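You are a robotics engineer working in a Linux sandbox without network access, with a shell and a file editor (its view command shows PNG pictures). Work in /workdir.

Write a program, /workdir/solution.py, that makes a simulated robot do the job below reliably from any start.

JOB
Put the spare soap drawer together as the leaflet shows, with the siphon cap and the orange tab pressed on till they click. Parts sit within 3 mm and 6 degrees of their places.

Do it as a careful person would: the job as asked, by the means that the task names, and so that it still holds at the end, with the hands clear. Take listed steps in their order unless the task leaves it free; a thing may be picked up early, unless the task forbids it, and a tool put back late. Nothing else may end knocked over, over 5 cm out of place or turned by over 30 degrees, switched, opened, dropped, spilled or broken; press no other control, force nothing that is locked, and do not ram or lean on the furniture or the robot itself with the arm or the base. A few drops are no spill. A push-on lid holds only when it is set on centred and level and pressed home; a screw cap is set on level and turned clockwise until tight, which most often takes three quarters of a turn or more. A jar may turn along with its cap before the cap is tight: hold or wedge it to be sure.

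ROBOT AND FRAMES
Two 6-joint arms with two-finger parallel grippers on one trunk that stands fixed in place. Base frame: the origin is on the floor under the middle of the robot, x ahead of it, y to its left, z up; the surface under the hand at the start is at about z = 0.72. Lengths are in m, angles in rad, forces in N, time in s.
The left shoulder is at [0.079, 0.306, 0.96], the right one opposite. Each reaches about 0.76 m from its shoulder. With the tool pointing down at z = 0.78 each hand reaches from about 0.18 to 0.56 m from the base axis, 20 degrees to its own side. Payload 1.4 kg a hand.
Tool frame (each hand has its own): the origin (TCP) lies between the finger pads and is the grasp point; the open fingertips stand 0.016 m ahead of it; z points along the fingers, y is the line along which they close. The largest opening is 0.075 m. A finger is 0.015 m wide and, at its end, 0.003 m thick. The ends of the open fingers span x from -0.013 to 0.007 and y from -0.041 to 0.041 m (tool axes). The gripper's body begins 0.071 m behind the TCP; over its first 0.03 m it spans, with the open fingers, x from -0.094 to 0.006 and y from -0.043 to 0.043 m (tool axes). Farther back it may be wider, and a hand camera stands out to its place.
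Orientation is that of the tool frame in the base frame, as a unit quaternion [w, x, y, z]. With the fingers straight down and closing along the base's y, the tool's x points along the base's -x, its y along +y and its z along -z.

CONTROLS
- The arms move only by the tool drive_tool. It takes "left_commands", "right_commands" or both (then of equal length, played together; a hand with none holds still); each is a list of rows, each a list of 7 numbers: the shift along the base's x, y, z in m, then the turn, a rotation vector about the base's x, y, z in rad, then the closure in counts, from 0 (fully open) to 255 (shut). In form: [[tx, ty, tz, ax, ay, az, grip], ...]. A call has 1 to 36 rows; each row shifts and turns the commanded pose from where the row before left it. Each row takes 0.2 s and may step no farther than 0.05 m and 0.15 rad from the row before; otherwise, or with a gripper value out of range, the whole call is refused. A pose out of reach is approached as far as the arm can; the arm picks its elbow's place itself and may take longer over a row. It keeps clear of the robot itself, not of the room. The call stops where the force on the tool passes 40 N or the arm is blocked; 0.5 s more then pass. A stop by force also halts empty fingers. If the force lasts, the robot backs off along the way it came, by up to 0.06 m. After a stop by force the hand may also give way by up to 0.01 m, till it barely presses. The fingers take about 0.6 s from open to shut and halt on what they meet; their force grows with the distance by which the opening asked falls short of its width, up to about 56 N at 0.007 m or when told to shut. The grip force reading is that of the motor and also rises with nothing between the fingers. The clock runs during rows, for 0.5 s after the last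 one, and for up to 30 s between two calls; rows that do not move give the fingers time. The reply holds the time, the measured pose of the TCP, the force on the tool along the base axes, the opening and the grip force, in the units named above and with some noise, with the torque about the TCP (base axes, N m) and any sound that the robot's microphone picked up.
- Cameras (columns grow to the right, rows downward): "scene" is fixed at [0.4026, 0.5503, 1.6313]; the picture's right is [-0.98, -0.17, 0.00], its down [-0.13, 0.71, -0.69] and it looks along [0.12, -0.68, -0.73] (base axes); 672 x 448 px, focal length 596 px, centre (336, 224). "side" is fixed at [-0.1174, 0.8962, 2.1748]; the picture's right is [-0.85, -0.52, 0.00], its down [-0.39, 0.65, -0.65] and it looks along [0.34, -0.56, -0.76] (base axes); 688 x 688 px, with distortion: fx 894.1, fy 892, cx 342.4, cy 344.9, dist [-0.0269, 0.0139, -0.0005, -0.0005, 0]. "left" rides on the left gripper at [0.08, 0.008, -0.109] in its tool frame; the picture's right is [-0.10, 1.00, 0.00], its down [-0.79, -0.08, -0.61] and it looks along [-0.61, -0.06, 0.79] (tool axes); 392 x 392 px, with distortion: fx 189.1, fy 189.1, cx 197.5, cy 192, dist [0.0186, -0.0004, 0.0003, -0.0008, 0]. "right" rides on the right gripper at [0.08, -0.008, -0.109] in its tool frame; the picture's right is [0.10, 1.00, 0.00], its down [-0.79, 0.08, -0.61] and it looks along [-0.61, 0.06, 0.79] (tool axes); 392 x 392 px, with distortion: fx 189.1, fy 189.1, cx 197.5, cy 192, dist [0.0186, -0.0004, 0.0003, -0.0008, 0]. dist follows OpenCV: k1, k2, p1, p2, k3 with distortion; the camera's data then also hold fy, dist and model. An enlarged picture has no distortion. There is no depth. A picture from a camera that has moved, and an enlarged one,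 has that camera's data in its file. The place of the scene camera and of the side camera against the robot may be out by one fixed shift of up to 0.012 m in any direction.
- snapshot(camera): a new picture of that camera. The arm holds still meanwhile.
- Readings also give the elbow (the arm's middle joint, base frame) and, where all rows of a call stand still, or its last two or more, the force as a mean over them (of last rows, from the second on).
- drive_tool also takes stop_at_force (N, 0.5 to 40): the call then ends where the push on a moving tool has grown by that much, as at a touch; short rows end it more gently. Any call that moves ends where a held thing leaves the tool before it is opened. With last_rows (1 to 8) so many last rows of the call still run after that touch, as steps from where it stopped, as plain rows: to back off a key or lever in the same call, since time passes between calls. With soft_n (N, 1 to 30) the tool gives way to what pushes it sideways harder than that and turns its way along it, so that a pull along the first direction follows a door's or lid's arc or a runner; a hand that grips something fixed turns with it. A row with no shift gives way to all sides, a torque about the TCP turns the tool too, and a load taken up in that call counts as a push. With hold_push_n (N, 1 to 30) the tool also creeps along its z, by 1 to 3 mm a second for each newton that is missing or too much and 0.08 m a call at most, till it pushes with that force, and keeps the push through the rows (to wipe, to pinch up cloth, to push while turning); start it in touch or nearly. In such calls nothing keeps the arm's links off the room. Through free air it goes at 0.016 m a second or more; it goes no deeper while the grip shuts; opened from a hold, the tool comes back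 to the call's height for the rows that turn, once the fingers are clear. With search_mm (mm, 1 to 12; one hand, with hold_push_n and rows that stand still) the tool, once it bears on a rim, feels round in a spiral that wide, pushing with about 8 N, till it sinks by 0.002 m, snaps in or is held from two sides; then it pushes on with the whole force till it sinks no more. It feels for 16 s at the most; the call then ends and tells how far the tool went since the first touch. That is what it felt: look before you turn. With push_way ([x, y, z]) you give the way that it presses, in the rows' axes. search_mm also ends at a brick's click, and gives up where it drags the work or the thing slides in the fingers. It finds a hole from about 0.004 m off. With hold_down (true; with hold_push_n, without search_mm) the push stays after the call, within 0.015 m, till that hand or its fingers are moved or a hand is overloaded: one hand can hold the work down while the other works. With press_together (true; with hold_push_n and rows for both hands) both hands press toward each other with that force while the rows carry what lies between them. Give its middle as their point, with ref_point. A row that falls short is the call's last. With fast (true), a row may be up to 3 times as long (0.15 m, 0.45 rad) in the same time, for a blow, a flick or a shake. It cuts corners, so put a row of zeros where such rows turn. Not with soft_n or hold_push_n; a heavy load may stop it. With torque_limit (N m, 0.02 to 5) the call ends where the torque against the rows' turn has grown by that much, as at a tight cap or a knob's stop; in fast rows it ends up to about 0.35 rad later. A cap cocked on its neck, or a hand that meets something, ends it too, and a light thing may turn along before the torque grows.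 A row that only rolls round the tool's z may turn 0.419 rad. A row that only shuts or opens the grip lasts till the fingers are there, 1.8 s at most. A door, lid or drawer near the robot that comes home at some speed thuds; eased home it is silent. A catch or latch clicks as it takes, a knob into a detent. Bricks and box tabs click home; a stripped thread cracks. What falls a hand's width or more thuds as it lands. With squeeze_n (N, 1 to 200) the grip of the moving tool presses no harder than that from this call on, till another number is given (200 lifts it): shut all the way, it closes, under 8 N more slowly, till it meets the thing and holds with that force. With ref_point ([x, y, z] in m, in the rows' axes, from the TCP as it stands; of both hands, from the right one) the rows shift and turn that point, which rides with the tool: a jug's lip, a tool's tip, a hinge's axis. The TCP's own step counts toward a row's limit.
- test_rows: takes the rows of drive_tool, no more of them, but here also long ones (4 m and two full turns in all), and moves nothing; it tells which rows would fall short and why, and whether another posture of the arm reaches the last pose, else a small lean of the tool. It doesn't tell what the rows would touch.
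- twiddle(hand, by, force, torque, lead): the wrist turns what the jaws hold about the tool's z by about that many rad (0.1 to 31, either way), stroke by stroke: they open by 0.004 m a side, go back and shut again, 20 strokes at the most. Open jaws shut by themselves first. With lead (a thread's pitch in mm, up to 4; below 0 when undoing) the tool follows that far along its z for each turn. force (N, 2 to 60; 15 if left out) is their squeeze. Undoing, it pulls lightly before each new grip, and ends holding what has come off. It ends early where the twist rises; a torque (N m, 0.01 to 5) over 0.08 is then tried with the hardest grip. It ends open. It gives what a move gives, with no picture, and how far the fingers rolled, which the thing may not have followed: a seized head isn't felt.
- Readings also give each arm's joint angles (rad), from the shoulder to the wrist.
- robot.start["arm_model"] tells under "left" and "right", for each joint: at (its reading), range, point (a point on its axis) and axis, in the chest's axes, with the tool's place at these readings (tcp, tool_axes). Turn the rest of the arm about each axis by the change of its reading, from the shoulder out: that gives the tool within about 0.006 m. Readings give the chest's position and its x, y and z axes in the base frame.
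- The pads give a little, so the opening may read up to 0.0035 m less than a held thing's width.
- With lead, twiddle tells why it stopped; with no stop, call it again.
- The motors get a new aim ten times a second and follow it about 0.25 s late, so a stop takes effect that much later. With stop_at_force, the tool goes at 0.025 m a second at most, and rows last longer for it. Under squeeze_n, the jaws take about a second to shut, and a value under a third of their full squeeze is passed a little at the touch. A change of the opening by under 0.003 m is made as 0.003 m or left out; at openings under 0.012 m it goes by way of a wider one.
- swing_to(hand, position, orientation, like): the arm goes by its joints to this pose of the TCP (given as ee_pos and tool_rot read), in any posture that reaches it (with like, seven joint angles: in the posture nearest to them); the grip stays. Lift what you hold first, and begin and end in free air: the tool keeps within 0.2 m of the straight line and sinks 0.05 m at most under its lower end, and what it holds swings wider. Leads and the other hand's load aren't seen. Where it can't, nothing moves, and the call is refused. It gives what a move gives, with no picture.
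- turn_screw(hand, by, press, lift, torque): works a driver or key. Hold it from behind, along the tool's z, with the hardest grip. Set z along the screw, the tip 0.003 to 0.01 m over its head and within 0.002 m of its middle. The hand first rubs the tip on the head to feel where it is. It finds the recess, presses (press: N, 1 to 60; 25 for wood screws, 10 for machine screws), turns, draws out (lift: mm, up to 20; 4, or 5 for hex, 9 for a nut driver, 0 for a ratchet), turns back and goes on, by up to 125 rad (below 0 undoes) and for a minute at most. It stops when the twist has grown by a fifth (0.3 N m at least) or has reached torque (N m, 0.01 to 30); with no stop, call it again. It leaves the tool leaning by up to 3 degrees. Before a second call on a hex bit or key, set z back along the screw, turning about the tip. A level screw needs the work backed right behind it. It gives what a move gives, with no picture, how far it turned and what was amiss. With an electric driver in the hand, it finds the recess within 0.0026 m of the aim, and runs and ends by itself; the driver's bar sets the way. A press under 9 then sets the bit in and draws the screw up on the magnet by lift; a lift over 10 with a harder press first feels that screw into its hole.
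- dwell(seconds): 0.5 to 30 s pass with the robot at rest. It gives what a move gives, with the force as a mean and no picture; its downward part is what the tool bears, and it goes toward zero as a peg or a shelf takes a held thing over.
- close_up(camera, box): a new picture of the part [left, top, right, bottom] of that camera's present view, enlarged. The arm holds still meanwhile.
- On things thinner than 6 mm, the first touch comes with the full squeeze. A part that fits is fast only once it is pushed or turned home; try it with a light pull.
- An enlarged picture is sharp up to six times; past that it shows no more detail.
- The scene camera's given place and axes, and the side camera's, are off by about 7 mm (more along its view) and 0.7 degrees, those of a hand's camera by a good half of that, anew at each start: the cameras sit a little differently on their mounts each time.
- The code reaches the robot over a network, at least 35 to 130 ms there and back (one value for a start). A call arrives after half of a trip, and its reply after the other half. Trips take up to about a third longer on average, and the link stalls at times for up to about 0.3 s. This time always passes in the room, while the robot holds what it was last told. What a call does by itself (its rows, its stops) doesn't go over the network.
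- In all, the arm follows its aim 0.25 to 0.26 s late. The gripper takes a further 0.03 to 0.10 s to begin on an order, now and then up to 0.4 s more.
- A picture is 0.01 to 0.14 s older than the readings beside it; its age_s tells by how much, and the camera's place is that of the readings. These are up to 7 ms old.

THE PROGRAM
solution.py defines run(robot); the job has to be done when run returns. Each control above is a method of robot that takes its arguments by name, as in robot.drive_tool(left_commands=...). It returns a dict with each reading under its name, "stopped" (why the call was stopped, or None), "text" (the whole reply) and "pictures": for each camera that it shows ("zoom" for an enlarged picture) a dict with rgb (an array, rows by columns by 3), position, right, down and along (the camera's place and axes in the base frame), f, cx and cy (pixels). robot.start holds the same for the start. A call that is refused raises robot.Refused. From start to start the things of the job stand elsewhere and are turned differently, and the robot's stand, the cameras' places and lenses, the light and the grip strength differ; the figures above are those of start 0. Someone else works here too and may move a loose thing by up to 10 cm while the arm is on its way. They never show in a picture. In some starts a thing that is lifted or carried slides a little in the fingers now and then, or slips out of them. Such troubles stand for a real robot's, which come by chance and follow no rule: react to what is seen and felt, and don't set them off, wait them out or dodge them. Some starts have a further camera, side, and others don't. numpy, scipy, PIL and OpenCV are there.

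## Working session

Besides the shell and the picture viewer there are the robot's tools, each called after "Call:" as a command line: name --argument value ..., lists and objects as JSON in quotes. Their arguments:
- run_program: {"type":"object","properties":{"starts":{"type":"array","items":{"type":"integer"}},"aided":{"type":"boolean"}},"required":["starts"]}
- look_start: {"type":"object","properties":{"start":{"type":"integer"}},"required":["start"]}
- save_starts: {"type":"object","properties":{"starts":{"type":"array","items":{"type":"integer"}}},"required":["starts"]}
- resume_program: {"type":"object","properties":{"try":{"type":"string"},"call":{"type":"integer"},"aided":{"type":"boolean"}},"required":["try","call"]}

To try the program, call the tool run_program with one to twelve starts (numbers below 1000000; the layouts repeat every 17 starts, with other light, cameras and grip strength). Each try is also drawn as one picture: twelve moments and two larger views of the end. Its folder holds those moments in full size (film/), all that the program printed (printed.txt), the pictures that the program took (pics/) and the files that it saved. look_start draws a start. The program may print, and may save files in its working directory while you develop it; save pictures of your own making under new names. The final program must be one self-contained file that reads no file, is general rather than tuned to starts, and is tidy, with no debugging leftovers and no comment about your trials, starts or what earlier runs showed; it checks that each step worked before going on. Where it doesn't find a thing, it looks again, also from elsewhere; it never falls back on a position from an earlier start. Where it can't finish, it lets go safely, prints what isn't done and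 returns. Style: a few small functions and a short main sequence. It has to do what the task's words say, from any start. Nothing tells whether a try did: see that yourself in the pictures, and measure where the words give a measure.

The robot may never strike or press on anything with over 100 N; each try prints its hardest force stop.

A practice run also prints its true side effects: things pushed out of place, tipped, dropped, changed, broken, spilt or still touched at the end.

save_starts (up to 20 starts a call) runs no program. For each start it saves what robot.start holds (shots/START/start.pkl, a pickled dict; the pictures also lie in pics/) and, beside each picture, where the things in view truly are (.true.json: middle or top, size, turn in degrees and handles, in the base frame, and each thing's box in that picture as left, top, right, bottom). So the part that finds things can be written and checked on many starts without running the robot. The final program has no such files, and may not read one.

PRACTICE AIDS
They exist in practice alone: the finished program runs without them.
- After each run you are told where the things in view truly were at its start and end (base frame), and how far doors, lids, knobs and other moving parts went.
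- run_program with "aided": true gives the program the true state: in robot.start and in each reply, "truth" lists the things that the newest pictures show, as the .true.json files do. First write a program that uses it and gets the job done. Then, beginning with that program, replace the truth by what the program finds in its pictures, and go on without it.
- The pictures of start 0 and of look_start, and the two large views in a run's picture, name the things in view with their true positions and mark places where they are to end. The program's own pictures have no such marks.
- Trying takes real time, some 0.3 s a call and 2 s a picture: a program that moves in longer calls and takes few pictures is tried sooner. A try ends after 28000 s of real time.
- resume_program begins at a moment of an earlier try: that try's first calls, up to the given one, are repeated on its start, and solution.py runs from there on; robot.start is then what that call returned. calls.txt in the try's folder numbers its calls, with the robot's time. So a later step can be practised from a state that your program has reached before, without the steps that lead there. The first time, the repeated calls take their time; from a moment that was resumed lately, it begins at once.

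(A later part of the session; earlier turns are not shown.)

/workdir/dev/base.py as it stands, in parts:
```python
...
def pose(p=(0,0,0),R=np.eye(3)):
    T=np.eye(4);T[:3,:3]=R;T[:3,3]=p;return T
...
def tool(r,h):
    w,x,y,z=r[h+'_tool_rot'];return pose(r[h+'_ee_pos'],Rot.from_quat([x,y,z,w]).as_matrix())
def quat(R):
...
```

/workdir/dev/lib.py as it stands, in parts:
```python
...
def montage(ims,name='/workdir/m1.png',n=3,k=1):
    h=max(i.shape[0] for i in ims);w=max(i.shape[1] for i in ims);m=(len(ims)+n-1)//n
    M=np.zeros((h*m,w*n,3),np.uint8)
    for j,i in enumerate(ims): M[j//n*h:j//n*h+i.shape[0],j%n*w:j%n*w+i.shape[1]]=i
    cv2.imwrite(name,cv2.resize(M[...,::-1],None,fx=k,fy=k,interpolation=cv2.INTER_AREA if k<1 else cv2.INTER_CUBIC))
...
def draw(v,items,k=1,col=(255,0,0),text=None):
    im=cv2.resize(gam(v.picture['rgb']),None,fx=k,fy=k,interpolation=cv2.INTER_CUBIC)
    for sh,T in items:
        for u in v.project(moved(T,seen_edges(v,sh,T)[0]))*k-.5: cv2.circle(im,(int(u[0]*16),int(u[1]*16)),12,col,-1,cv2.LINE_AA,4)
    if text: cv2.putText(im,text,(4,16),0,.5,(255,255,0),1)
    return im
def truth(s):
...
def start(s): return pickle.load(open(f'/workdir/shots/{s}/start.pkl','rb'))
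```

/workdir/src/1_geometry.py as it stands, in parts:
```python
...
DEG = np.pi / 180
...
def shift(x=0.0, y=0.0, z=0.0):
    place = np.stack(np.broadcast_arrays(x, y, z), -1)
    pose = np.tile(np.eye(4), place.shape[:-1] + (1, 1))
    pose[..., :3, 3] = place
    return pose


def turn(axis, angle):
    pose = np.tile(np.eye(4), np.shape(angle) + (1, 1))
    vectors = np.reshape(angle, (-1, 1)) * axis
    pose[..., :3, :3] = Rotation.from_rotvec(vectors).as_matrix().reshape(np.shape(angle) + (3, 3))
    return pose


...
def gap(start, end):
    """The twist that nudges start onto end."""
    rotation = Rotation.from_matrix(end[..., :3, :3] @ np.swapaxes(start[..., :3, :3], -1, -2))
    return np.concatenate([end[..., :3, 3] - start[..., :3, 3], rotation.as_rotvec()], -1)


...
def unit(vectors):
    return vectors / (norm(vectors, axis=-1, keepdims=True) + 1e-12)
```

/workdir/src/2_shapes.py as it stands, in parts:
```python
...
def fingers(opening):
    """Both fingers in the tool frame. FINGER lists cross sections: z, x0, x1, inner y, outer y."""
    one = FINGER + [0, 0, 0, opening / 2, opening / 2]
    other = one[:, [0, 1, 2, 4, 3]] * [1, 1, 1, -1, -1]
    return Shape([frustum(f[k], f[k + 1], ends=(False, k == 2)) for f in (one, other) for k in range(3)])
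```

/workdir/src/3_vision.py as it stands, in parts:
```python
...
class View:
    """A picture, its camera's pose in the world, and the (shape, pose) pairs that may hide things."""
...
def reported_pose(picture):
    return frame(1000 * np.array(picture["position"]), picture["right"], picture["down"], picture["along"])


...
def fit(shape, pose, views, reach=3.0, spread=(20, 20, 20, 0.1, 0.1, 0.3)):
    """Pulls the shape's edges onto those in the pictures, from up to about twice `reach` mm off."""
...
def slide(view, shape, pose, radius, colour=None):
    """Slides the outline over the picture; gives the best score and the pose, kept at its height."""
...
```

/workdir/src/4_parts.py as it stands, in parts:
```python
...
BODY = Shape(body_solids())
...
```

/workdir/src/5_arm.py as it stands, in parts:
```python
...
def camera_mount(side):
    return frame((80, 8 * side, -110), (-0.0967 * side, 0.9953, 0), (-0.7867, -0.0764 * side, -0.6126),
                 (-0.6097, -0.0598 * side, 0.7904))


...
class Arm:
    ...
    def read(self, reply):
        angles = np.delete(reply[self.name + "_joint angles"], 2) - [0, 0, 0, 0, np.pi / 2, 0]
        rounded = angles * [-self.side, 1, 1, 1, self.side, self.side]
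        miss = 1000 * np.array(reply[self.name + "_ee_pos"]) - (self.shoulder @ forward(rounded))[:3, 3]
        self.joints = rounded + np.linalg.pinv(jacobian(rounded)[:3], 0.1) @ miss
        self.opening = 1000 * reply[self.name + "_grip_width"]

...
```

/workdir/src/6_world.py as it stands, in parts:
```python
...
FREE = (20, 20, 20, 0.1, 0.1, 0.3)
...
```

```bash
cd /workdir && cat src/6_world.py src/7_plan.py; cat dev/debug.py dev/show.py dev/exp10.py
```

```text
# ---------------------------------------------------------------- the work place

class Terrain:
    """A height map of everything that the hands have to stay above, grown by a margin."""

    CORNER, CELLS = np.array([-700, -750]), (1100, 1400)

    def __init__(self, things, origin, margin=3):
        self.heights = np.full(self.CELLS, -9, np.float32)
        self.heights[:-265 - self.CORNER[1]] = -150
        self.raise_to(block(840, 340, -9, 0, y=-60).corners)
        for step in range(8):
            self.raise_to(box(-330, 330, 135 + 10 * step, 400, 0, 34 * (step + 1)).corners)
        self.raise_to(box(550, 700, -750, 400, 0, 900).corners)
        for own in box(-300, 150, -450, 450, 0, 860), box(-300, 90, -110, 110, 0, 1600):
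            self.raise_to(moved(origin, own.corners))
        for shape, pose in things:
            for solid in shape.solids:
                self.raise_to(moved(pose, solid.corners))
        disc = cv2.getStructuringElement(cv2.MORPH_ELLIPSE if margin < 6 else cv2.MORPH_RECT, (2 * margin + 1,) * 2)
        self.heights = cv2.dilate(self.heights, disc)

    def raise_to(self, corners):
        cells = np.round(corners[:, :2] - self.CORNER).astype(np.int32)
        low, high = cells.min(0).clip(0), cells.max(0).clip(0) + 1
        patch = self.heights[low[1]:high[1], low[0]:high[0]]
        if patch.size:
            mask = cv2.fillConvexPoly(np.zeros(patch.shape, np.uint8), cv2.convexHull(cells - low), 1) > 0
            patch[mask] = np.maximum(patch[mask], corners[:, 2].max())

    def under(self, points):
        cells = (points[..., :2] - self.CORNER + 0.5).astype(int).clip(0, np.array(self.CELLS[::-1]) - 1)
        return self.heights[cells[..., 1], cells[..., 0]]

    def clearance(self, poses, points):
        """For each pose, how far the lowest of the points stays above the terrain."""
        chunks = (moved(poses[k:k + 2000], points) for k in range(0, len(poses) + 1, 2000))
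        return np.concatenate([(spots[..., 2] - self.under(spots)).min(-1) for spots in chunks])


class Cell:
    """The robot with its cameras, and where it believes everything to be."""

    def __init__(self, robot):
        self.robot, self.rng = robot, np.random.default_rng(0)
        self.arms = [Arm(robot, name) for name in ("left", "right")]
        self.cameras = {name: reported_pose(picture) for name, picture in robot.start["pictures"].items()
                        if name in ("scene", "side")}
        self.origin, self.poses = np.eye(4), {}

    def things(self, without=None):
        parts = [(part.shape, pose) for part, pose in self.poses.items() if part is not without]
        return [(BODY, np.eye(4)), (FIXTURES, np.eye(4))] + parts

    def terrain(self, without=None, margin=3):
        return Terrain(self.things(without), self.origin, margin)

    def goal(self, part):
        return self.poses[part.base] @ part.place if part.base else part.place

    def camera_pose(self, camera):
        return self.cameras[camera] if camera in self.cameras else self.arms[camera == "right"].camera()

    def view(self, camera, picture):
        loads = [(arm.part.shape, arm.tool() @ arm.held) for arm in self.arms if arm.part]
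        links = [link for arm in self.arms for link in arm.links()]
        return View(picture, self.camera_pose(camera), self.things() + loads + links)

    def shoot(self, camera, focus=None):
        """A new picture, enlarged round the points in `focus` if there are any."""
        if focus is None:
            return self.robot.snapshot(camera=camera)["pictures"][camera]
        whole = View(self.robot.start["pictures"][camera], self.camera_pose(camera))
        pixels = whole.project(focus)
        half = whole.size / 2 * (np.ptp(pixels, axis=0) / whole.size).max().clip(1 / 6, 1)
        middle = ((pixels.min(0) + pixels.max(0)) / 2).clip(half, whole.size - half)
        corners = np.r_[middle - half, middle + half].round().astype(int).tolist()
        return self.robot.close_up(camera=camera, box=corners)["pictures"]["zoom"]

    def look(self, camera, focus=None):
        return self.view(camera, self.shoot(camera, focus))

    def sees(self, camera, shape, pose):
        """The share of the shape that nothing known hides from the camera."""
        view = self.view(camera, self.robot.start["pictures"][camera])
        return view.clear(moved(pose, shape.outline(moved(inv(pose), view.pose[:3, 3]), 5)[0]), shape).mean()

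    def travel(self, arm, pose):
        """Takes the tool straight up, over everything, and straight down to the pose."""
        for other in self.arms:
            if other is not arm and abs(other.joints - PARKED).max() > 0.2 and arm.side * other.side < 0:
                self.park(other)
        self.cross(arm, pose)

    def park(self, arm):
        self.cross(arm, arm.tool(PARKED))

    def cross(self, arm, pose):
        terrain, hull = self.terrain(margin=20), arm.hull()
        start, end = (lifted(arm, terrain, hull, tool) for tool in (arm.tool(), pose))
        if start[2, 3] > arm.tool()[2, 3] + 5:
            arm.glide(start, 12)
        path = eased(arm.joints, arm.solve(end).clip(LOW, HIGH))
        leans = np.arange(0, 0.6, 0.03)
        room = terrain.clearance(arm.tool(path[:, None] - np.outer(leans, SHOULDER)).reshape(-1, 4, 4), hull)
        needed = leans[room.reshape(len(path), -1).clip(None, 30).argmax(1)]
        arch = (needed - 0.03 * abs(np.subtract.outer(*[np.arange(len(path))] * 2))).max(1)
        high = path - np.outer(arch, SHOULDER)
        arm.follow(eased(arm.joints, high[0]), high, eased(high[-1], path[-1], 0.04))
        if end[2, 3] > pose[2, 3] + 1:
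            arm.glide(pose, 12)


def lifted(arm, terrain, hull, tool):
    """The pose raised till the hull is above the terrain, as far as the arm can do that."""
    steps = shift(z=np.arange(0, 130, 5.0)) @ tool
    steps = steps[:max(1, np.cumprod(np.isfinite(arm.strain(steps))).sum())]
    return steps[terrain.clearance(steps, hull).clip(None, 12).argmax()]


def surround(shape, pose, margin):
    """Corners of a box round the shape, with a margin."""
    low, high = shape.corners.min(0) - margin, shape.corners.max(0) + margin
    return moved(pose, box(*np.c_[low, high].ravel()).corners)


# ---------------------------------------------------------------- getting one's bearings

FREE = (20, 20, 20, 0.1, 0.1, 0.3)


def find_body(cell):
    """Makes the drawer body the world frame and ties the fixed cameras to it."""
    found = None
    for camera in cell.cameras:
        view = View(cell.shoot(camera), cell.cameras[camera])
        spots = [found] if found is not None else [shift(x, y, BOARD_TOP) @ turn(Z, -90 * DEG)
                                                   for x in (520, 680) for y in (-240, -80, 80, 240)]
        guesses = [spot @ turn(Z, angle) for spot in spots for angle in np.arange(-32, 33, 4) * DEG]
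        rough = search(BODY, guesses, [view], 100, FREE)
        close = View(cell.shoot(camera, surround(BODY, rough.pose, 15)), cell.cameras[camera])
        seen = fit(BODY, rough.pose, [close], 2, FREE)
        if seen.score > 0.55:
            found = seen.pose if found is None else found
        cell.cameras[camera] = inv(seen.pose) @ cell.cameras[camera] if seen.score > 0.55 else None
    if found is None:
        raise Trouble("the drawer body is not to be seen")
    cell.cameras = {camera: pose for camera, pose in cell.cameras.items() if pose is not None}
    cell.origin = inv(shift(*found[:2, 3], BOARD_TOP) @ turn(Z, np.arctan2(found[1, 0], found[0, 0])))
    for arm in cell.arms:
        arm.stand_at(cell.origin)


def viewpoints(cell, arm, point, distances, steepest=90):
    """Tool poses from which the hand camera has the point in its free upper half, and their costs."""
    heading, lean, roll, distance = cell.rng.uniform(
        [-np.pi, (90 - steepest) * DEG, -np.pi, distances[0]], [np.pi, 62 * DEG, np.pi, distances[1]], (12000, 4)).T
    sights = shift(*point) @ turn(Z, heading) @ turn(X, np.pi - lean) @ turn(Z, roll) @ shift(z=-distance)
    tools = sights @ turn(X, -22 * DEG) @ inv(arm.mount)
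    costs = arm.strain(tools)
    good = np.flatnonzero(costs < 0.6)
    good = good[cell.terrain(margin=30).clearance(tools[good], arm.hull()) > 45]
    return tools[good], sights[good, :3, 2], costs[good]


def calibrate_mount(cell, arm, picture):
    """Finds how the camera sits on the hand from where its fingers show."""
    shape, view = fingers(round(arm.opening)), View(picture, arm.mount)
    guesses = [shift(z=z) for z in (-6, 0, 6)]
    seen = search(shape, guesses, [view], 12, (5, 5, 5, 0.01, 0.01, 0.01))
    if seen.score > 0.5:
        arm.mount = inv(seen.pose) @ arm.mount


def take_bearings(cell, arm, pictures, radius=0):
    """Corrects the arm's kinematics by how the drawer body lies in pictures from its hand."""
    views = [cell.view(arm.name, picture) for picture in pictures]
    seen = fit(BODY, np.eye(4), views, 3, (6, 6, 6, 0.03, 0.03, 0.03))
    if seen.score < 0.6 and radius:
        guesses = [shift(z=z) @ turn(Z, angle * DEG) for z in (0, -20, 20) for angle in range(-8, 9, 2)]
        seen = max(seen, search(BODY, guesses, views, radius, FREE), key=evidence)
    if seen.score > 0.5 and seen.count > 120:
        arm.learn(inv(seen.pose) @ arm.tool())
    return seen.score > 0.5 and seen.count > 120


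def calibrate(cell, arm):
    """Looks at the drawer body from postures as unlike as possible."""
    visited = []
    for _ in range(9):
        tools, _, costs = viewpoints(cell, arm, BODY.middle, (280, 400))
        joints = arm.solve(tools)
        if visited:
            costs = costs - norm((joints[:, None] - visited) * [3, 2, 1.5, 1.5, 1.5, 0.7], axis=2).min(1)
        else:
            costs = costs + norm(joints[:, 4:], axis=1) + tools[:, 2, 2]
        visited.append(joints[costs.argmin()])
        cell.travel(arm, tools[costs.argmin()])
        pictures = [cell.shoot(arm.name)]
        if not arm.sightings:
            calibrate_mount(cell, arm, cell.shoot(arm.name, surround(fingers(75), arm.tool() @ shift(z=10), -5)))
        pictures.append(cell.shoot(arm.name, surround(BODY, np.eye(4), 25)))
        take_bearings(cell, arm, pictures, 70)
        if len(arm.sightings) >= 5:
            return
    raise Trouble(f"the {arm.name} hand's camera does not make out the drawer body")
# ---------------------------------------------------------------- planning

JAW_ROOM = 14.0
REGRASP_COST = 4.0
Step = namedtuple("Step", "arm grasp width target final cost")


def reach_costs(arm, terrain, tools, openings, lift):
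    """How awkward it is to put the tool at these poses and to lift it from there; inf where it cannot."""
    costs = np.maximum(arm.strain(tools), arm.strain(shift(z=lift) @ tools))
    openings = np.broadcast_to(openings, costs.shape)
    for opening in np.unique(openings):
        chosen = np.isfinite(costs) & (openings == opening)
        room = terrain.clearance(tools[chosen], hand_hull(opening, arm.side))
        costs[chosen] += np.where(room > 1.2, 3 / room.clip(1.2, 8) ** 1.5, np.inf)
    return costs + 0.5 * (1 + tools[..., 2, 2])


def seat_costs(arm, terrain, part, goal, grasps):
    """The cost of ending each grasp with the part at its place, and the pose in which to let go."""
    falls = np.linspace(0, part.fall, 1 + int(part.fall / 3))
    targets = (shift(z=falls)[:, None] @ goal @ part.symmetries).reshape(-1, 4, 4)
    costs = reach_costs(arm, terrain, targets[:, None] @ grasps.poses, grasps.widths + 7, part.rise + 10)
    costs += np.repeat(falls / 15, len(part.symmetries))[:, None]
    return costs.min(0), targets[costs.argmin(0)]


def pick_costs(arm, terrain, part, poses, grasps):
    """The cost of each grasp on the part standing at each of the poses."""
    tools = poses[:, None] @ grasps.poses
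    return reach_costs(arm, terrain, tools, grasps.widths + JAW_ROOM, 35) + grasps.costs


def some(grasps, chosen):
    return Grasps(*(field[chosen] for field in grasps))


def varied(grasps, costs):
    """The cheapest grasp of each kind of approach."""
    order = np.argsort(costs)[:np.isfinite(costs).sum()]
    kinds = np.round(grasps.poses[order, :3, 1:3] * 5).reshape(-1, 6)
    return order[np.unique(kinds, axis=0, return_index=True)[1]]


def free_spots(terrain, part, count, rng):
    """Poses in which the part can be set down on the board with room around it."""
    spots = shift(rng.uniform(-400, 400, 8 * count), rng.uniform(-215, 90, 8 * count))
    spots = spots @ turn(Z, rng.uniform(-np.pi, np.pi, 8 * count)) @ part.rests[0]
    inside, rim = (moved(spots, part.shape.points[::5] + grow * unit(part.shape.points[::5] - part.shape.middle))
                   for grow in (0, 12))
    return spots[(terrain.under(inside).min(1) == 0) & (terrain.under(rim).max(1) == 0)][:count]


def plan_step(arms, terrain, around, part, pose, goal, rng):
    """The next pick and place: straight to the goal or, where that is awkward, to a spot on the board.

    `terrain` leaves the part out and `around` includes it where it stands."""
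    own = part.own_fit()
    grasps = some(part.grasps, own)
    picks = [pick_costs(arm, around, part, pose[None], grasps)[0] for arm in arms]
    seats = [seat_costs(arm, terrain, part, goal, grasps) for arm in arms]
    steps = []
    for arm, pick, (seat, targets) in zip(arms, picks, seats):
        k = np.argmin(pick + seat)
        steps.append(Step(arm, grasps.poses[k], grasps.widths[k], targets[k], True, pick[k] + seat[k]))
    print('   ', part.name, [np.isfinite(p).sum() for p in picks], [np.isfinite(s[0]).sum() for s in seats], [round(s.cost,1) for s in steps])
    return min(steps, key=lambda step: step.cost)
import pickle as _pk, time as _tm, sys as _sys, traceback as _tb
np.set_printoptions(precision=2,suppress=True,linewidth=190)
_N=[0];_G={}
def _gam(i): return (255*(i/255.)**.7).astype(np.uint8)
def _draw(v,sh,T,text):
    im=_gam(v.picture['rgb']).copy();v=View(v.picture,v.pose,v.screens)
    for u in v.project(moved(T,seen_edges(v,sh,T)[0]))-.5: cv2.circle(im,(int(u[0]*16),int(u[1]*16)),10,(255,0,0),-1,cv2.LINE_AA,4)
    cv2.putText(im,text,(4,14),0,.45,(255,255,0),1);return im
def _name(sh): return next((p.name for p in PARTS if p.shape is sh),'body' if sh is BODY else 'fingers')
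def _g(a,b): return np.round(gap(a,b)*np.repeat([1,1/DEG],3),1)
def _log(*a): print('[%d]'%_G.get('calls',0),*a)
def _wrapfit(fname):
    f=globals()[fname]
    def w(shape,pose,views,*a,**k):
        top=not _G.get('in');_G['in']=True
        try: r=f(shape,pose,views,*a,**k)
        finally:
            if top: _G['in']=False
        if top:
            _N[0]+=1;p0=pose[0] if fname=='search' else pose;who=_sys._getframe(1).f_code.co_name
            _log('#%d'%_N[0],who,fname,_name(shape),'%.2f'%r.score,r.count,_g(p0,r.pose))
            ims=[_draw(v,shape,r.pose,'%d %s %s %.2f'%(_N[0],who,_name(shape),r.score)) for v in views]
            if ims:
                h=max(i.shape[0] for i in ims);cv2.imwrite('f%03d.jpg'%_N[0],np.hstack([np.pad(i,((0,h-i.shape[0]),(0,0),(0,0))) for i in ims])[...,::-1],[1,90])
        return r
    globals()[fname]=w
_wrapfit('fit');_wrapfit('search')
def _trace(owner,name,show=None):
    f=getattr(owner,name) if owner else globals()[name]
    def w(*a,**k):
        try: r=f(*a,**k)
        except Trouble as e: _log(name,'TROUBLE',e);raise
        _log(name,show(r,*a) if show else '');return r
    setattr(owner,name,w) if owner else globals().__setitem__(name,w)
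class _Robot:
    def __init__(s,r): s.r=r;s.start=r.start;s.Refused=r.Refused
    def __getattr__(s,n):
        def call(**k):
            _G['calls']=_G.get('calls',0)+1;r=getattr(s.r,n)(**k)
            for t in r.get('truth') or []: _G.setdefault('truth',{})[t['name'].split()[-1]]=t
            if n=='drive_tool':
                odd=[l for l in r['text'].split('\n') if not l.startswith(('clock','left_','right_','chest','left joints','right joints','stops so far'))]
                if odd: _log('TEXT',odd)
            return r
        return call
_learn=Arm.learn
def _l(s,tool):
    before=s.tool();_learn(s,tool);_log('learn',s.name,_g(before,tool),'fl',_g(np.eye(4),s.flange),'off',s.offsets/DEG)
Arm.learn=_l
_run=run
def run(robot):
    t=_tm.time()
    try: _run(_Robot(robot))
    finally: print('real %.0f s'%(_tm.time()-t))
import sys,cv2,numpy as np,glob
d=glob.glob('/workdir/runs/%s*'%sys.argv[1])[0];k=1;W=1600;ns=[]
for a in sys.argv[2:]:
    if a.startswith('k='): k=float(a[2:])
    else: ns.append(a)
ims=[cv2.imread('%s/f%03d.jpg'%(d,int(n))) if n.isdigit() else cv2.imread(glob.glob(d+'/'+n)[0]) for n in ns]
ims=[cv2.resize(i,None,fx=k,fy=k,interpolation=cv2.INTER_AREA if k<1 else cv2.INTER_CUBIC) for i in ims]
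W=max(W,max(i.shape[1] for i in ims));rows=[[]]
for i in ims:
    if sum(j.shape[1] for j in rows[-1])+i.shape[1]>W: rows.append([])
    rows[-1].append(i)
R=[np.hstack([np.pad(i,((0,max(j.shape[0] for j in r)-i.shape[0]),(0,0),(0,0))) for i in r]) for r in rows];W=max(r.shape[1] for r in R)
cv2.imwrite('/workdir/m1.png',np.vstack([np.pad(r,((0,0),(0,W-r.shape[1]),(0,0))) for r in R]))
def run(robot):
    cell=Cell(robot)
    for arm in cell.arms: arm.go(PARKED)
    find_body(cell)
    for arm in cell.arms:
        calibrate(cell,arm);print('mount',gap(camera_mount(arm.side),arm.mount),'base',gap(arm.nominal_base,arm.base))
    cell.park(arm)
```

```bash
cd /workdir && cat dev/lib.py; ls; ls runs; ls runs/016_start1 | head -60; ls shots | head -30; cat shots/0/pics/000_scene.true.json | head -60
```

```text
import glob,pickle,json,time,sys,os
for _f in sorted(glob.glob('/workdir/src/*.py')): exec(compile(open(_f).read(),_f,'exec'))
np.set_printoptions(precision=2,suppress=True,linewidth=190)
def montage(ims,name='/workdir/m1.png',n=3,k=1):
    h=max(i.shape[0] for i in ims);w=max(i.shape[1] for i in ims);m=(len(ims)+n-1)//n
    M=np.zeros((h*m,w*n,3),np.uint8)
    for j,i in enumerate(ims): M[j//n*h:j//n*h+i.shape[0],j%n*w:j%n*w+i.shape[1]]=i
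    cv2.imwrite(name,cv2.resize(M[...,::-1],None,fx=k,fy=k,interpolation=cv2.INTER_AREA if k<1 else cv2.INTER_CUBIC))
def gam(i,g=.7): return (255*(i/255.)**g).astype(np.uint8)
def draw(v,items,k=1,col=(255,0,0),text=None):
    im=cv2.resize(gam(v.picture['rgb']),None,fx=k,fy=k,interpolation=cv2.INTER_CUBIC)
    for sh,T in items:
        for u in v.project(moved(T,seen_edges(v,sh,T)[0]))*k-.5: cv2.circle(im,(int(u[0]*16),int(u[1]*16)),12,col,-1,cv2.LINE_AA,4)
    if text: cv2.putText(im,text,(4,16),0,.5,(255,255,0),1)
    return im
def truth(s):
    d={}
    for f in glob.glob(f'/workdir/shots/{s}/pics/*.true.json'):
        for t in json.load(open(f))['things']: d[t['name'].split()[-1]]=t
    g=d['gate'];B=shift(*g['centre'][:2]*np.array([1e3,1e3]),729)@turn(Z,g['yaw']*DEG)@shift(170,-220.5)@turn(Z,-90*DEG)
    if 'body' in d: B[:2,3]=np.array(d['body']['centre'][:2])*1e3
    out={}
    for k,t in d.items():
        if k in('gate','sieve','cup','cap','grid','tab','panel'):
            T=shift(t['centre'][0]*1e3,t['centre'][1]*1e3,729)@turn(Z,t['yaw']*DEG)
            if k=='panel': T=T@shift(0,-3)
            if k=='cap': T=T@shift(0,0,t['centre'][2]*1e3-729)@turn(Y,90*DEG)@shift(0,0,-20.5)
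            out[k]=inv(B)@T
    return B,out,d
def start(s): return pickle.load(open(f'/workdir/shots/{s}/start.pkl','rb'))
build.sh
dev
kin0.py
m1.png
m2.png
m3.png
pics
runs
shots
showtruth.py
solution.py
src
start0
002_start4
003_start4
004_start12
004_start14
004_start16
004_start2
004_start3
004_start5
005_start5
006_start3
006_start9
007_start9
008_start3
008_start9
009_start3
009_start9
010_start3
010_start9
011_start3
011_start9
012_start9
013_start3
013_start9
014_start1
014_start5
015_start1
015_start5
016_start1
016_start10
calls.txt
f001.jpg
f002.jpg
f003.jpg
f004.jpg
f005.jpg
f006.jpg
f007.jpg
f008.jpg
f009.jpg
f010.jpg
f011.jpg
f012.jpg
f013.jpg
f014.jpg
f015.jpg
f016.jpg
f017.jpg
f018.jpg
f019.jpg
f020.jpg
f021.jpg
f022.jpg
f023.jpg
f024.jpg
f025.jpg
f026.jpg
f027.jpg
f028.jpg
f029.jpg
f030.jpg
f031.jpg
f032.jpg
f033.jpg
film
film.png
pics
printed.txt
solution.py
0
1
10
11
12
13
14
15
16
2
3
4
5
6
7
8
9
{"time_s": 0.0, "things": [{"name": "liquid gate", "centre": [0.496, 0.041, 0.759], "size": [0.054, 0.012, 0.061], "yaw": -13.0, "tilt": 0, "foot_top_z": [0.729, 0.79], "box": [326, 347, 357, 374]}, {"name": "powder sieve", "centre": [0.622, 0.008, 0.76], "size": [0.041, 0.05, 0.063], "yaw": -51.0, "tilt": 0, "foot_top_z": [0.729, 0.792], "box": [253, 316, 291, 358]}, {"name": "softener cup", "centre": [0.536, -0.501, 0.757], "size": [0.049, 0.09, 0.056], "yaw": -158.0, "tilt": 0, "foot_top_z": [0.729, 0.785], "box": [350, 129, 381, 175]}, {"name": "softener grid", "centre": [0.398, -0.499, 0.74], "size": [0.049, 0.09, 0.022], "yaw": 130.0, "tilt": 0, "foot_top_z": [0.729, 0.751], "box": [402, 153, 447, 180]}, {"name": "drawer front panel", "centre": [0.671, 0.129, 0.763], "size": [0.18, 0.034, 0.068], "yaw": 162.0, "tilt": 0, "foot_top_z": [0.729, 0.797],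 "box": [167, 360, 271, 436]}, {"name": "siphon cap", "centre": [0.548, -0.398, 0.737], "size": [0.016, 0.016, 0.041], "yaw": 24.0, "tilt": 90, "foot_top_z": [0.729, 0.745], "box": [342, 183, 362, 194]}, {"name": "release tab", "centre": [0.505, -0.331, 0.736], "size": [0.028, 0.038, 0.014], "yaw": -41.0, "tilt": 0, "foot_top_z": [0.729, 0.743], "box": [356, 203, 379, 222]}, {"name": "soap drawer board", "centre": [0.555, -0.198, 0.732], "size": [0.84, 0.34, 0.025], "yaw": -103.0, "tilt": 0, "foot_top_z": [0.72, 0.745], "box": [132, 121, 469, 448]}, {"name": "soap drawer body", "centre": [0.614, -0.211, 0.758], "size": [0.16, 0.19, 0.058], "yaw": -103.0, "tilt": 0, "foot_top_z": [0.729, 0.787], "box": [240, 195, 364, 295]}]}
```

View /workdir/start0/pics/000_scene.png

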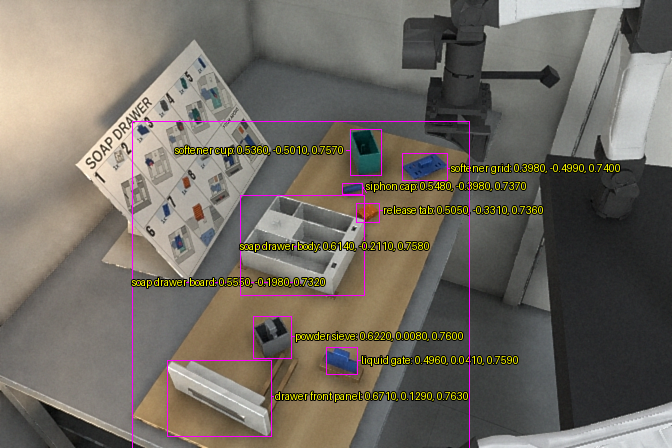

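```bash
cd /workdir && sed -i "s#d=glob.glob('/workdir/runs/%s\*'%sys.argv\[1\])\[0\]#d='/workdir/runs/'+sys.argv[1]#" dev/show.py && python3 dev/show.py 016_start1 5 15 17 18 20 21 25 29 k=0.6 && cat runs/016_start1/printed.txt | cut -c1-170
```

```text
[3] #1 find_body search body 0.73 1400 [162.6 266.    5.3  -0.2  -0.1  37.3]
[4] #2 find_body fit body 0.80 1400 [ 0.4 -0.3 -1.1  0.   0.  -0. ]
[5] #3 find_body search body 0.67 1398 [  0.9 -21.7   8.4  -0.8  -0.1  31.8]
[6] #4 find_body fit body 0.81 1398 [ 0.8 -0.5 -1.9  0.2  0.2  0. ]
[9] #5 calibrate_mount search fingers 0.80 247 [ 1.8  1.4  1.8 -0.1  0.3 -0.3]
[10] #6 take_bearings fit body 0.38 2826 [ 2.8  2.1 -3.2  0.1 -3.4 -1.2]
[10] #7 take_bearings search body 0.47 2773 [ -9.4 -10.3  -4.7  -0.2   2.7   9.3]
[13] #8 calibrate_mount search fingers 0.81 249 [-0.  -0.   6.1  0.   0.1 -0. ]
[14] #9 take_bearings fit body 0.35 2608 [-0.6  0.5  0.6  1.   0.2 -0.2]
[14] #10 take_bearings search body 0.69 2736 [ -0.5   6.9 -17.6  -1.8   1.6   7.6]
[14] learn left [ -1.3 -11.5   9.    1.9  -1.5   0.4] fl [ 0.  -0.5 -0.3 -0.   0.   0. ] off [-0.54 -0.54 -0.24 -1.36  1.45  0.09]
[18] #11 take_bearings fit body 0.60 2784 [-3.6  4.7 -2.6 -0.1  1.2  0.7]
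[18] learn left [-1.5 -2.9 -1.5  0.1 -1.2 -0.7] fl [-0.6  0.5 -0.3 -0.1  0.4  0.1] off [-0.39  0.1  -0.12 -1.57  0.87 -0.27]
[22] #12 take_bearings fit body 0.71 2780 [ 1.1 -0.7 -0.5  0.  -0.3 -0.5]
[22] learn left [ 1.1 -0.6  1.5 -0.   0.3  0.5] fl [-1.5  1.  -0.2  0.   0.6 -0. ] off [-0.29  0.16  0.12 -1.98  0.95 -0.1 ]
[26] #13 take_bearings fit body 0.72 2784 [-1.6 -0.1  2.7 -0.  -0.5 -0.2]
[26] learn left [ 3.5 -0.7 -1.   0.   0.5  0.2] fl [-0.1  0.6  2.5  0.   0.  -0. ] off [-0.35  0.39 -0.02 -2.04  1.06 -0.11]
[30] #14 take_bearings fit body 0.85 2556 [-1.5  1.   3.2  0.   0.2 -0.2]
[30] learn left [ 1.7 -0.7 -2.9 -0.  -0.2  0.2] fl [-1.4  1.1  0.9  0.1  0.  -0.2] off [-0.29  0.51  0.16 -2.43  0.87  0.05]
mount [-1.1  -0.74  4.69  0.   -0.01  0.  ] base [ -4.23 -11.21   1.07   0.01  -0.    -0.  ]
[35] #15 calibrate_mount search fingers 0.49 250 [ 4.4 -4.3 11.3  0.3 -0.1  0.1]
[36] #16 take_bearings fit body 0.31 2782 [-1.  -0.3 -1.4 -0.7  0.8  1.5]
[36] #17 take_bearings search body 0.45 2782 [-16.5  19.9   5.7   1.    2.9  12.8]
[39] #18 calibrate_mount search fingers 0.58 254 [-0.3  2.3 14.1 -0.   0.3  0.5]
[40] #19 take_bearings fit body 0.31 2782 [ 1.1 -4.5  1.7 -1.4 -0.9 -0.1]
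[40] #20 take_bearings search body 0.48 2782 [-30.3  14.9  21.7   2.2   2.3  10.3]
[43] #21 calibrate_mount search fingers 0.50 247 [ 2.  -1.1  2.6  0.1  0.3  0.1]
[44] #22 take_bearings fit body 0.27 2634 [ 0.1  0.3 -0.6 -0.6 -0.5  1.1]
[44] #23 take_bearings search body 0.72 2632 [-23.9 -13.2  24.7   0.1  -1.2   9.9]
[44] learn right [ 19.8  15.4 -23.   -0.2   1.2  -1.9] fl [-0.5  0.4  0.6  0.   0.   0. ] off [-1.11  1.69  0.05 -1.4   0.64 -1.36]
[48] #24 take_bearings fit body 0.27 2782 [-1.  -0.3 -1.9 -0.6 -0.3 -0.6]
[48] #25 take_bearings search body 0.35 2600 [  9.2  62.9 -18.8   0.6  -1.7   8.6]
[51] #26 take_bearings fit body 0.28 2780 [-3.7  1.8 -3.  -0.2  0.2  0.3]
[51] #27 take_bearings search body 0.58 2780 [ 21.2  18.2 -10.4   2.9  -1.    9.7]
[51] learn right [-22.1 -13.6  14.3  -3.    0.8  -1.7] fl [ 4.5 -1.1  5.1 -0.5 -0.3  0.3] off [-1.31 -0.41  3.33 -0.81  1.95 -4.13]
[54] #28 take_bearings fit body 0.49 2592 [-1.   2.6 -2.1  0.5  0.6 -1. ]
[54] #29 take_bearings search body 0.40 2632 [  4.6  10.2 -12.2  -0.4  -1.    5.7]
[58] #30 take_bearings fit body 0.71 2688 [3.1 2.5 1.1 1.6 0.3 0.8]
[58] learn right [-5.7 -0.2  3.6 -1.6 -0.3 -0.8] fl [-0.  -1.6  9.3 -1.3  0.2  0.9] off [-1.33  0.08  2.34 -0.06  1.9  -4.56]
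[61] #31 take_bearings fit body 0.85 2556 [ 2.9 -0.9 -0.4 -0.3  0.4 -1.3]
[61] learn right [-0.1  0.1 -0.5  0.3 -0.4  1.3] fl [ 0.1 -1.3  9.1 -0.5 -0.3 -0.1] off [-1.29  0.01  2.4  -0.07  2.05 -4.54]
[65] #32 take_bearings fit body 0.52 2794 [-2.3 -1.4 -1.6  0.4  0.9 -1.1]
[65] #33 take_bearings search body 0.71 2798 [-1.   0.4 -4.5  1.4 -1.2  6.9]
[65] learn right [ 8.3  4.  10.5 -1.5  1.1  1.1] fl [-6.2  3.2 11.6 -0.1  1.2 -0.2] off [-1.39 -0.76  1.55  1.17  1.91 -3.72]
mount [-0.72 -2.34 -3.94 -0.   -0.01 -0.01] base [-8.75 -1.22  4.99 -0.01 -0.02 -0.01]
real 165 s
```

View /workdir/m1.png

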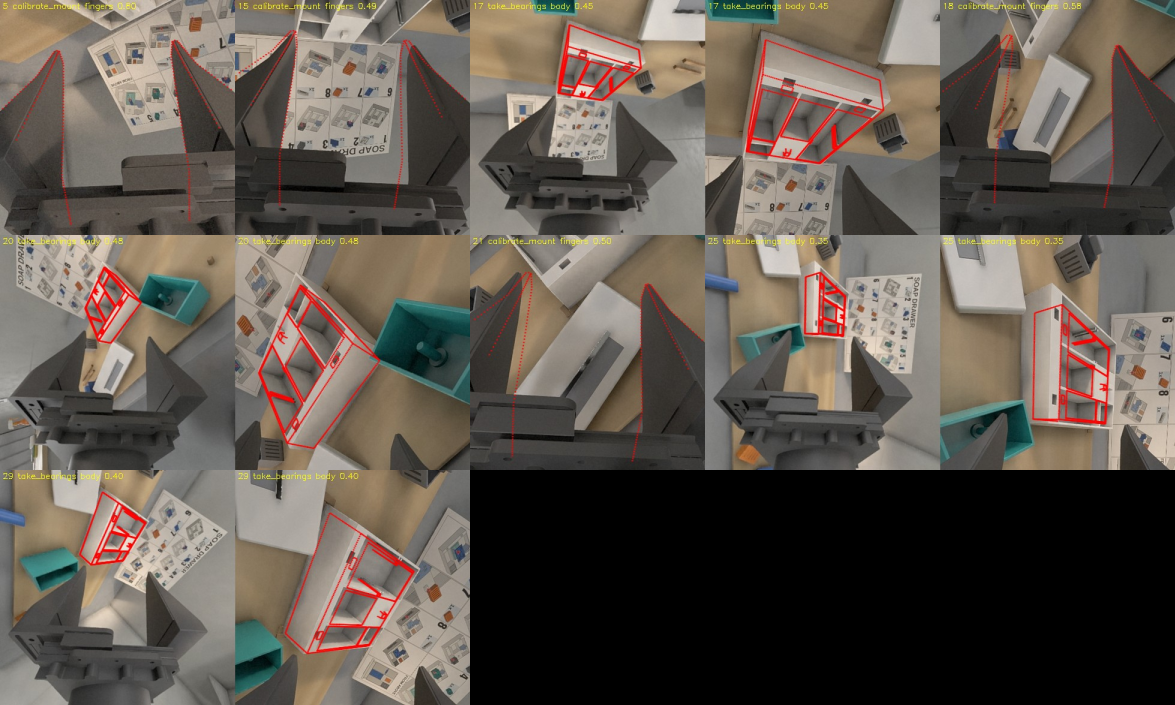

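```bash
cd /workdir && ls runs/016_start1/pics | tr '\n' ' ' | cut -c1-900; cat runs/016_start1/pics/036_zoom.json; echo; cat runs/016_start1/pics/034_right.json; echo; sed -n 30,40p runs/016_start1/calls.txt | cut -c1-200
cat > /tmp/a.py <<'E'
exec(open('/workdir/dev/lib.py').read())
for s in range(17):
    st=start(s);o=[]
    for n in('left','right'):
        q=st[n+'_tool_rot'];T=shift(*1000*np.array(st[n+'_ee_pos']));T[:3,:3]=Rotation.from_quat(np.roll(q,-1)).as_matrix()
        p=st['pictures'][n];M=inv(T)@reported_pose(p)
        o+=[np.round(gap(camera_mount(1 if n=='left' else -1),M)*np.repeat([1,1/DEG],3),1),round(p['f'],1),p['rgb'].shape[:2]]
    print(s,*o)
E
python3 /tmp/a.py
```

```text
000_left.json 000_left.png 000_right.json 000_right.png 000_scene.json 000_scene.png 000_side.json 000_side.png 004_scene.json 004_scene.png 005_zoom.json 005_zoom.png 006_side.json 006_side.png 007_zoom.json 007_zoom.png 010_left.json 010_left.png 011_zoom.json 011_zoom.png 012_zoom.json 012_zoom.png 015_left.json 015_left.png 016_zoom.json 016_zoom.png 017_zoom.json 017_zoom.png 021_left.json 021_left.png 023_zoom.json 023_zoom.png 027_left.json 027_left.png 029_zoom.json 029_zoom.png 033_left.json 033_left.png 034_zoom.json 034_zoom.png 039_left.json 039_left.png 040_zoom.json 040_zoom.png 046_right.json 046_right.png 047_zoom.json 047_zoom.png 048_zoom.json 048_zoom.png 051_right.json 051_right.png 052_zoom.json 052_zoom.png 053_zoom.json 053_zoom.png 056_right.json 056_right.png 057_zoom.json 057_zoom.png 058_zoom.json 058_zoom.png 062_right.json 062_right.png 063_zoom.json 063_zoom


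30 83.2 s close_up
31 91.8 s drive_tool
32 93.2 s drive_tool
33 99.5 s drive_tool
34 99.5 s snapshot
35 99.6 s close_up
36 99.8 s close_up
37 110.0 s drive_tool
38 110.1 s snapshot
39 110.2 s close_up
40 110.4 s close_up
0 [-0.3  0.1  0.8 -0.   0.1  0.1] 189.1 (392, 392) [ 0.2  0.5 -0.5 -0.1 -0.   0. ] 189.1 (392, 392)
1 [-0.1  0.2  0.7  0.   0.  -0. ] 189.1 (392, 392) [-0.3  0.4 -0.8  0.   0.   0.1] 189.1 (392, 392)
2 [-0.4 -0.   1.3 -0.1 -0.   0. ] 189.1 (392, 392) [-0.7  0.5 -0.4  0.   0.1  0. ] 189.1 (392, 392)
3 [-0.3  0.   1.1  0.1  0.  -0.1] 189.1 (392, 392) [-0.1  0.2 -0.7  0.  -0.   0. ] 189.1 (392, 392)
4 [-0.2  0.4  0.8  0.1  0.  -0. ] 189.1 (392, 392) [ 0.1  0.2 -0.8  0.  -0.  -0. ] 189.1 (392, 392)
5 [-0.1  0.6  1.   0.1  0.1  0. ] 189.1 (392, 392) [-0.2  0.2 -0.7 -0.   0.1 -0. ] 189.1 (392, 392)
6 [-0.2  0.4  0.8  0.1 -0.   0.1] 189.1 (392, 392) [-0.3  0.4 -1.1  0.   0.   0.1] 189.1 (392, 392)
7 [-0.   0.1  1.3 -0.1 -0.  -0.1] 189.1 (392, 392) [ 0.2  0.2 -0.9 -0.   0.  -0.1] 189.1 (392, 392)
8 [-0.1  0.5  0.8 -0.  -0.  -0. ] 189.1 (392, 392) [-0.2  0.6 -0.6  0.1  0.   0. ] 189.1 (392, 392)
9 [-0.4  0.4  0.8  0.1  0.   0. ] 189.1 (392, 392) [-0.3 -0.2 -0.8 -0.   0.1 -0.1] 189.1 (392, 392)
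10 [-0.1  0.1  0.6  0.1  0.   0.1] 189.1 (392, 392) [ 0.4  0.1 -0.9  0.1  0.  -0. ] 189.1 (392, 392)
11 [ 0.   0.1  0.8 -0.  -0.1  0. ] 189.1 (392, 392) [ 0.2  0.3 -0.6  0.  -0.1  0. ] 189.1 (392, 392)
12 [-0.9  0.3  1.3  0.1  0.1  0.1] 189.1 (392, 392) [-0.1  0.2 -1.   0.   0.1  0.1] 189.1 (392, 392)
13 [ 0.   0.4  1.   0.1  0.1 -0. ] 189.1 (392, 392) [-0.  -0.1 -1.   0.1  0.1 -0.1] 189.1 (392, 392)
14 [-0.1 -0.1  1.1 -0.   0.1 -0. ] 189.1 (392, 392) [ 0.1  0.6 -0.9  0.  -0.   0. ] 189.1 (392, 392)
15 [-0.1  0.7  1.2  0.1 -0.   0.1] 189.1 (392, 392) [ 0.2 -0.  -0.9  0.   0.  -0. ] 189.1 (392, 392)
16 [-0.1  0.2  0.8 -0.1  0.1 -0. ] 189.1 (392, 392) [-0.1  0.3 -1.1 -0.   0.1  0.1] 189.1 (392, 392)cat: runs/016_start1/pics/036_zoom.json: No such file or directory
cat: runs/016_start1/pics/034_right.json: No such file or directory
```

```bash
cd /workdir && cat runs/016_start1/pics/047_zoom.json; echo; cat runs/016_start1/pics/046_right.json | cut -c1-700; echo
cat >> dev/lib.py <<'E'
def pic(path):
    d=json.load(open(path+'.json'));d['rgb']=cv2.imread(path+'.png')[...,::-1].copy();return d
E
cat > /tmp/a.py <<'E'
exec(open('/workdir/dev/lib.py').read())
def hop(shape,pose,views,spread,guesses):
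    return max((fit(shape,g,views,2.5,spread) for g in guesses),key=evidence)
ims=[]
for s in range(17):
    st=start(s);o=[]
    for n in('left','right'):
        v=View(st['pictures'][n],camera_mount(1 if n=='left' else -1));t=time.time()
        along=v.pose[:3,2]
        r=max((fit(fingers(75),slide(v,fingers(75),shift(*along*d),10)[1],[v],2.5,(8,8,8,.01,.01,.01)) for d in range(-15,16,5)),key=evidence)
        o+=['%.2f'%r.score,np.round(gap(np.eye(4),r.pose)*np.repeat([1,1/DEG],3),1)]
        if s==1: ims.append(draw(v,[(fingers(75),r.pose)],2))
    print(s,*o)
montage(ims,n=2)
E
python3 /tmp/a.py
```

```text
{"position": [0.4626, -0.1067, 0.946], "right": [-0.491, 0.8708, 0.0228], "down": [0.2215, 0.0995, 0.9701], "along": [0.8425, 0.4814, -0.2418], "f": 353.7, "cx": 201.1, "cy": 118.9, "age_s": 0.043}
{"position": [0.4625, -0.1067, 0.9459], "right": [-0.491, 0.8708, 0.0228], "down": [0.222, 0.0997, 0.9699], "along": [0.8424, 0.4814, -0.2423], "f": 189.1, "cx": 197.5, "cy": 192.0, "fy": 189.1, "dist": [0.0186, -0.0004, 0.0003, -0.0008, 0], "model": "radial", "age_s": 0.04}

0 0.73 [ 9.4 -2.1 -8.5 -0.2 -0.1  0.4] 0.75 [ 2.1  2.3  2.1 -0.1  0.2  0.1]
1 0.75 [ 1.4  1.4 -4.3 -0.1  0.1 -0.1] 0.67 [ 6.8 -2.7 -5.6 -0.2  0.  -0.1]
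2 0.69 [ 1.3  1.5 -2.9  0.1 -0.2 -0.3] 0.75 [-6.9  0.   6.8 -0.1  0.   0.2]
3 0.76 [ 1.5 -1.3 -0.8  0.3  0.  -0.1] 0.72 [-3.  -3.5 -5.6  0.1  0.1 -0. ]
4 0.74 [ 0.6  1.3  1.5 -0.  -0.  -0.3] 0.69 [ 3.3  1.5  0.4 -0.4 -0.1  0.3]
5 0.72 [ 3.4 -1.2 -0.1 -0.4 -0.3 -0.1] 0.71 [-5.2 -1.2  1.3  0.2  0.  -0.3]
6 0.74 [-0.5  0.8  2.1 -0.2  0.2 -0.4] 0.75 [-4.8  3.3 -0.4 -0.1 -0.1  0.1]
7 0.78 [ 6.9 -0.2 -3.1 -0.2  0.2  0. ] 0.77 [ 1.3  6.4 -4.  -0.3 -0.2 -0.2]
8 0.79 [-7.2  0.6  4.1  0.  -0.  -0.3] 0.76 [ 0.8  1.6 -4.4  0.4  0.2 -0.1]
9 0.77 [-1.8  1.7 -0.   0.1  0.2 -0.1] 0.77 [ 2.   1.  -3.5  0.   0.1 -0.2]
10 0.53 [-14.8  -7.8  12.    0.    0.    0.1] 0.81 [ 1.1  2.8 -3.1  0.2  0.2  0.4]
11 0.73 [ 0.5  2.3 -3.9 -0.2 -0.1  0.2] 0.74 [ 3.2  1.9 -3.9  0.  -0.   0. ]
12 0.74 [-5.2 -1.7  7.6  0.   0.2 -0.1] 0.70 [ 0.8  2.4  1.4 -0.2  0.1  0. ]
13 0.77 [-0.   0.3 -6.1  0.1  0.1  0.1] 0.75 [ 5.2 -4.2 -7.1 -0.2 -0.  -0.1]
14 0.78 [-2.2  4.3  8.4 -0.4 -0.   0.1] 0.54 [-8.5 -3.2  2.1  0.2  0.1 -0.2]
15 0.75 [ 1.5  1.4 -4.6 -0.1  0.1  0.3] 0.72 [ 0.6  2.1  3.5 -0.2 -0.2  0. ]
16 0.76 [-5.6 -0.8  4.8 -0.3 -0.1 -0. ] 0.78 [-4.1  3.5  5.7  0.   0.  -0.1]
```

```bash
cd /workdir && cat > /tmp/a.py <<'E'
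exec(open('/workdir/dev/lib.py').read())
import pickle
out=[]
for s in (1,10):
    B=truth(s)[0];d=f'/workdir/runs/016_start{s}/pics/'
    fs=sorted(f[:-4] for f in glob.glob(d+'*.png'))
    for i,f in enumerate(fs):
        if f.endswith(('left','right')) and '000' not in f:
            j=i+1
            if j+1<len(fs) and fs[j+1].endswith('zoom'): j+=1
            ps=[pic(f),pic(fs[j])];C=inv(B)@reported_pose(ps[0]);vs=[View(p,C) for p in ps]
            t=time.time()
            tr=sorted((slide(vs[0],BODY,shift(z=z)@turn(Z,a*DEG),70) for z in range(-40,41,10) for a in range(-8,9,2)),key=lambda t:-t[0])
            fits=[fit(BODY,p,vs[1:],5,FREE) for _,p in tr[:6]]
            r=max(fits,key=evidence)
            print(s,f[-9:],np.round([x.score for x in fits],2),np.round(gap(np.eye(4),r.pose)*np.repeat([1,1/DEG],3),1),'%.1f'%(time.time()-t),'view',np.round(np.arccos(unit(C[:3,3])[2])/DEG))
            out.append((ps,inv(r.pose)@C,r.score))
pickle.dump(out,open('/tmp/lock.pkl','wb'))
E
python3 /tmp/a.py
```

```text
1 /010_left [0.73 0.35 0.33 0.73 0.44 0.38] [-10.2  -6.8  -9.7  -2.3   0.6   0.4] 1.8 view 45.0
1 /015_left [0.73 0.29 0.56 0.3  0.37 0.39] [ -3.8   5.4 -13.2  -1.7   1.3   0.2] 1.8 view 58.0
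1 /021_left [0.8  0.8  0.59 0.8  0.8  0.64] [-1.9 -4.  -8.6 -2.7 -0.7  0.1] 1.8 view 51.0
1 /027_left [0.7  0.71 0.7  0.7  0.71 0.48] [ -3.   -2.4 -14.3  -2.5   0.    0. ] 1.8 view 54.0
1 /033_left [0.76 0.76 0.76 0.76 0.76 0.76] [-0.8 -4.   3.4 -2.6 -1.   0.4] 1.9 view 42.0
1 /039_left [0.88 0.88 0.88 0.88 0.88 0.88] [-7.3  4.1 -6.4 -1.7  1.5  0.4] 1.8 view 45.0
1 046_right [0.45 0.35 0.45 0.66 0.6  0.52] [-9.7  6.  15.   4.1 -0.4  4.6] 1.8 view 50.0
1 051_right [0.55 0.54 0.47 0.84 0.84 0.49] [-11.7  -4.3  33.5   2.9  -1.4   1.6] 1.9 view 55.0
1 056_right [0.53 0.44 0.76 0.76 0.76 0.41] [-20.9 -10.2  26.3   0.9  -0.9   1.7] 1.9 view 52.0
1 062_right [0.48 0.6  0.6  0.38 0.52 0.49] [-11.4  15.   23.9   3.   -2.    3.5] 1.7 view 56.0
1 066_right [0.33 0.58 0.73 0.46 0.58 0.73] [-8.   6.5  6.9  6.1 -1.3  2.8] 1.9 view 43.0
1 070_right [0.32 0.32 0.34 0.32 0.32 0.34] [-10.8  77.4 -18.6   0.9  -4.5  -1.9] 1.7 view 56.0
1 075_right [0.89 0.66 0.89 0.89 0.61 0.74] [ 3.2 15.6 25.1  6.1 -2.5  2.5] 1.8 view 55.0
1 079_right [0.49 0.32 0.87 0.87 0.3  0.51] [-12.8   4.7  31.8   3.   -1.1   2.9] 1.7 view 41.0
1 084_right [0.31 0.32 0.36 0.31 0.28 0.33] [ -7.   52.9 -16.5  -1.   -2.8   1.6] 1.7 view 52.0
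10 /010_left [0.84 0.84 0.84 0.46 0.84 0.45] [10.3  3.   8.2  0.5 -1.9  2.2] 1.8 view 35.0
10 /015_left [0.82 0.82 0.82 0.82 0.66 0.82] [-5.4  1.7  4.6 -0.8 -1.5  1.4] 1.8 view 54.0
10 /020_left [0.54 0.56 0.79 0.78 0.33 0.34] [11.1 -7.1  2.3 -0.2 -3.3  1.1] 1.8 view 59.0
10 /025_left [0.87 0.87 0.87 0.87 0.87 0.87] [-5.6 -0.6 -0.7 -1.7 -0.4  1.4] 1.9 view 46.0
10 /030_left [0.57 0.37 0.83 0.83 0.67 0.39] [ 7.2 -5.8  6.6 -0.6 -2.3  1.3] 1.8 view 49.0
10 036_right [0.88 0.64 0.88 0.88 0.88 0.54] [-5.  -7.1  4.1 -0.7  0.7  0.6] 1.9 view 37.0
10 042_right [0.89 0.89 0.89 0.89 0.64 0.89] [ 1.3 -5.  -0.1 -0.3  0.5  0.1] 1.9 view 55.0
10 048_right [0.88 0.88 0.88 0.88 0.88 0.88] [ 1.8 -1.3  7.3  0.3  0.8  0.7] 1.9 view 53.0
10 053_right [0.84 0.84 0.84 0.84 0.84 0.84] [ 2.8 -7.6  1.7 -0.5  0.1  0. ] 1.9 view 45.0
10 058_right [0.89 0.89 0.7  0.89 0.89 0.89] [ 3.2 -2.3  1.1 -0.1  0.2  0.4] 1.7 view 56.0
```

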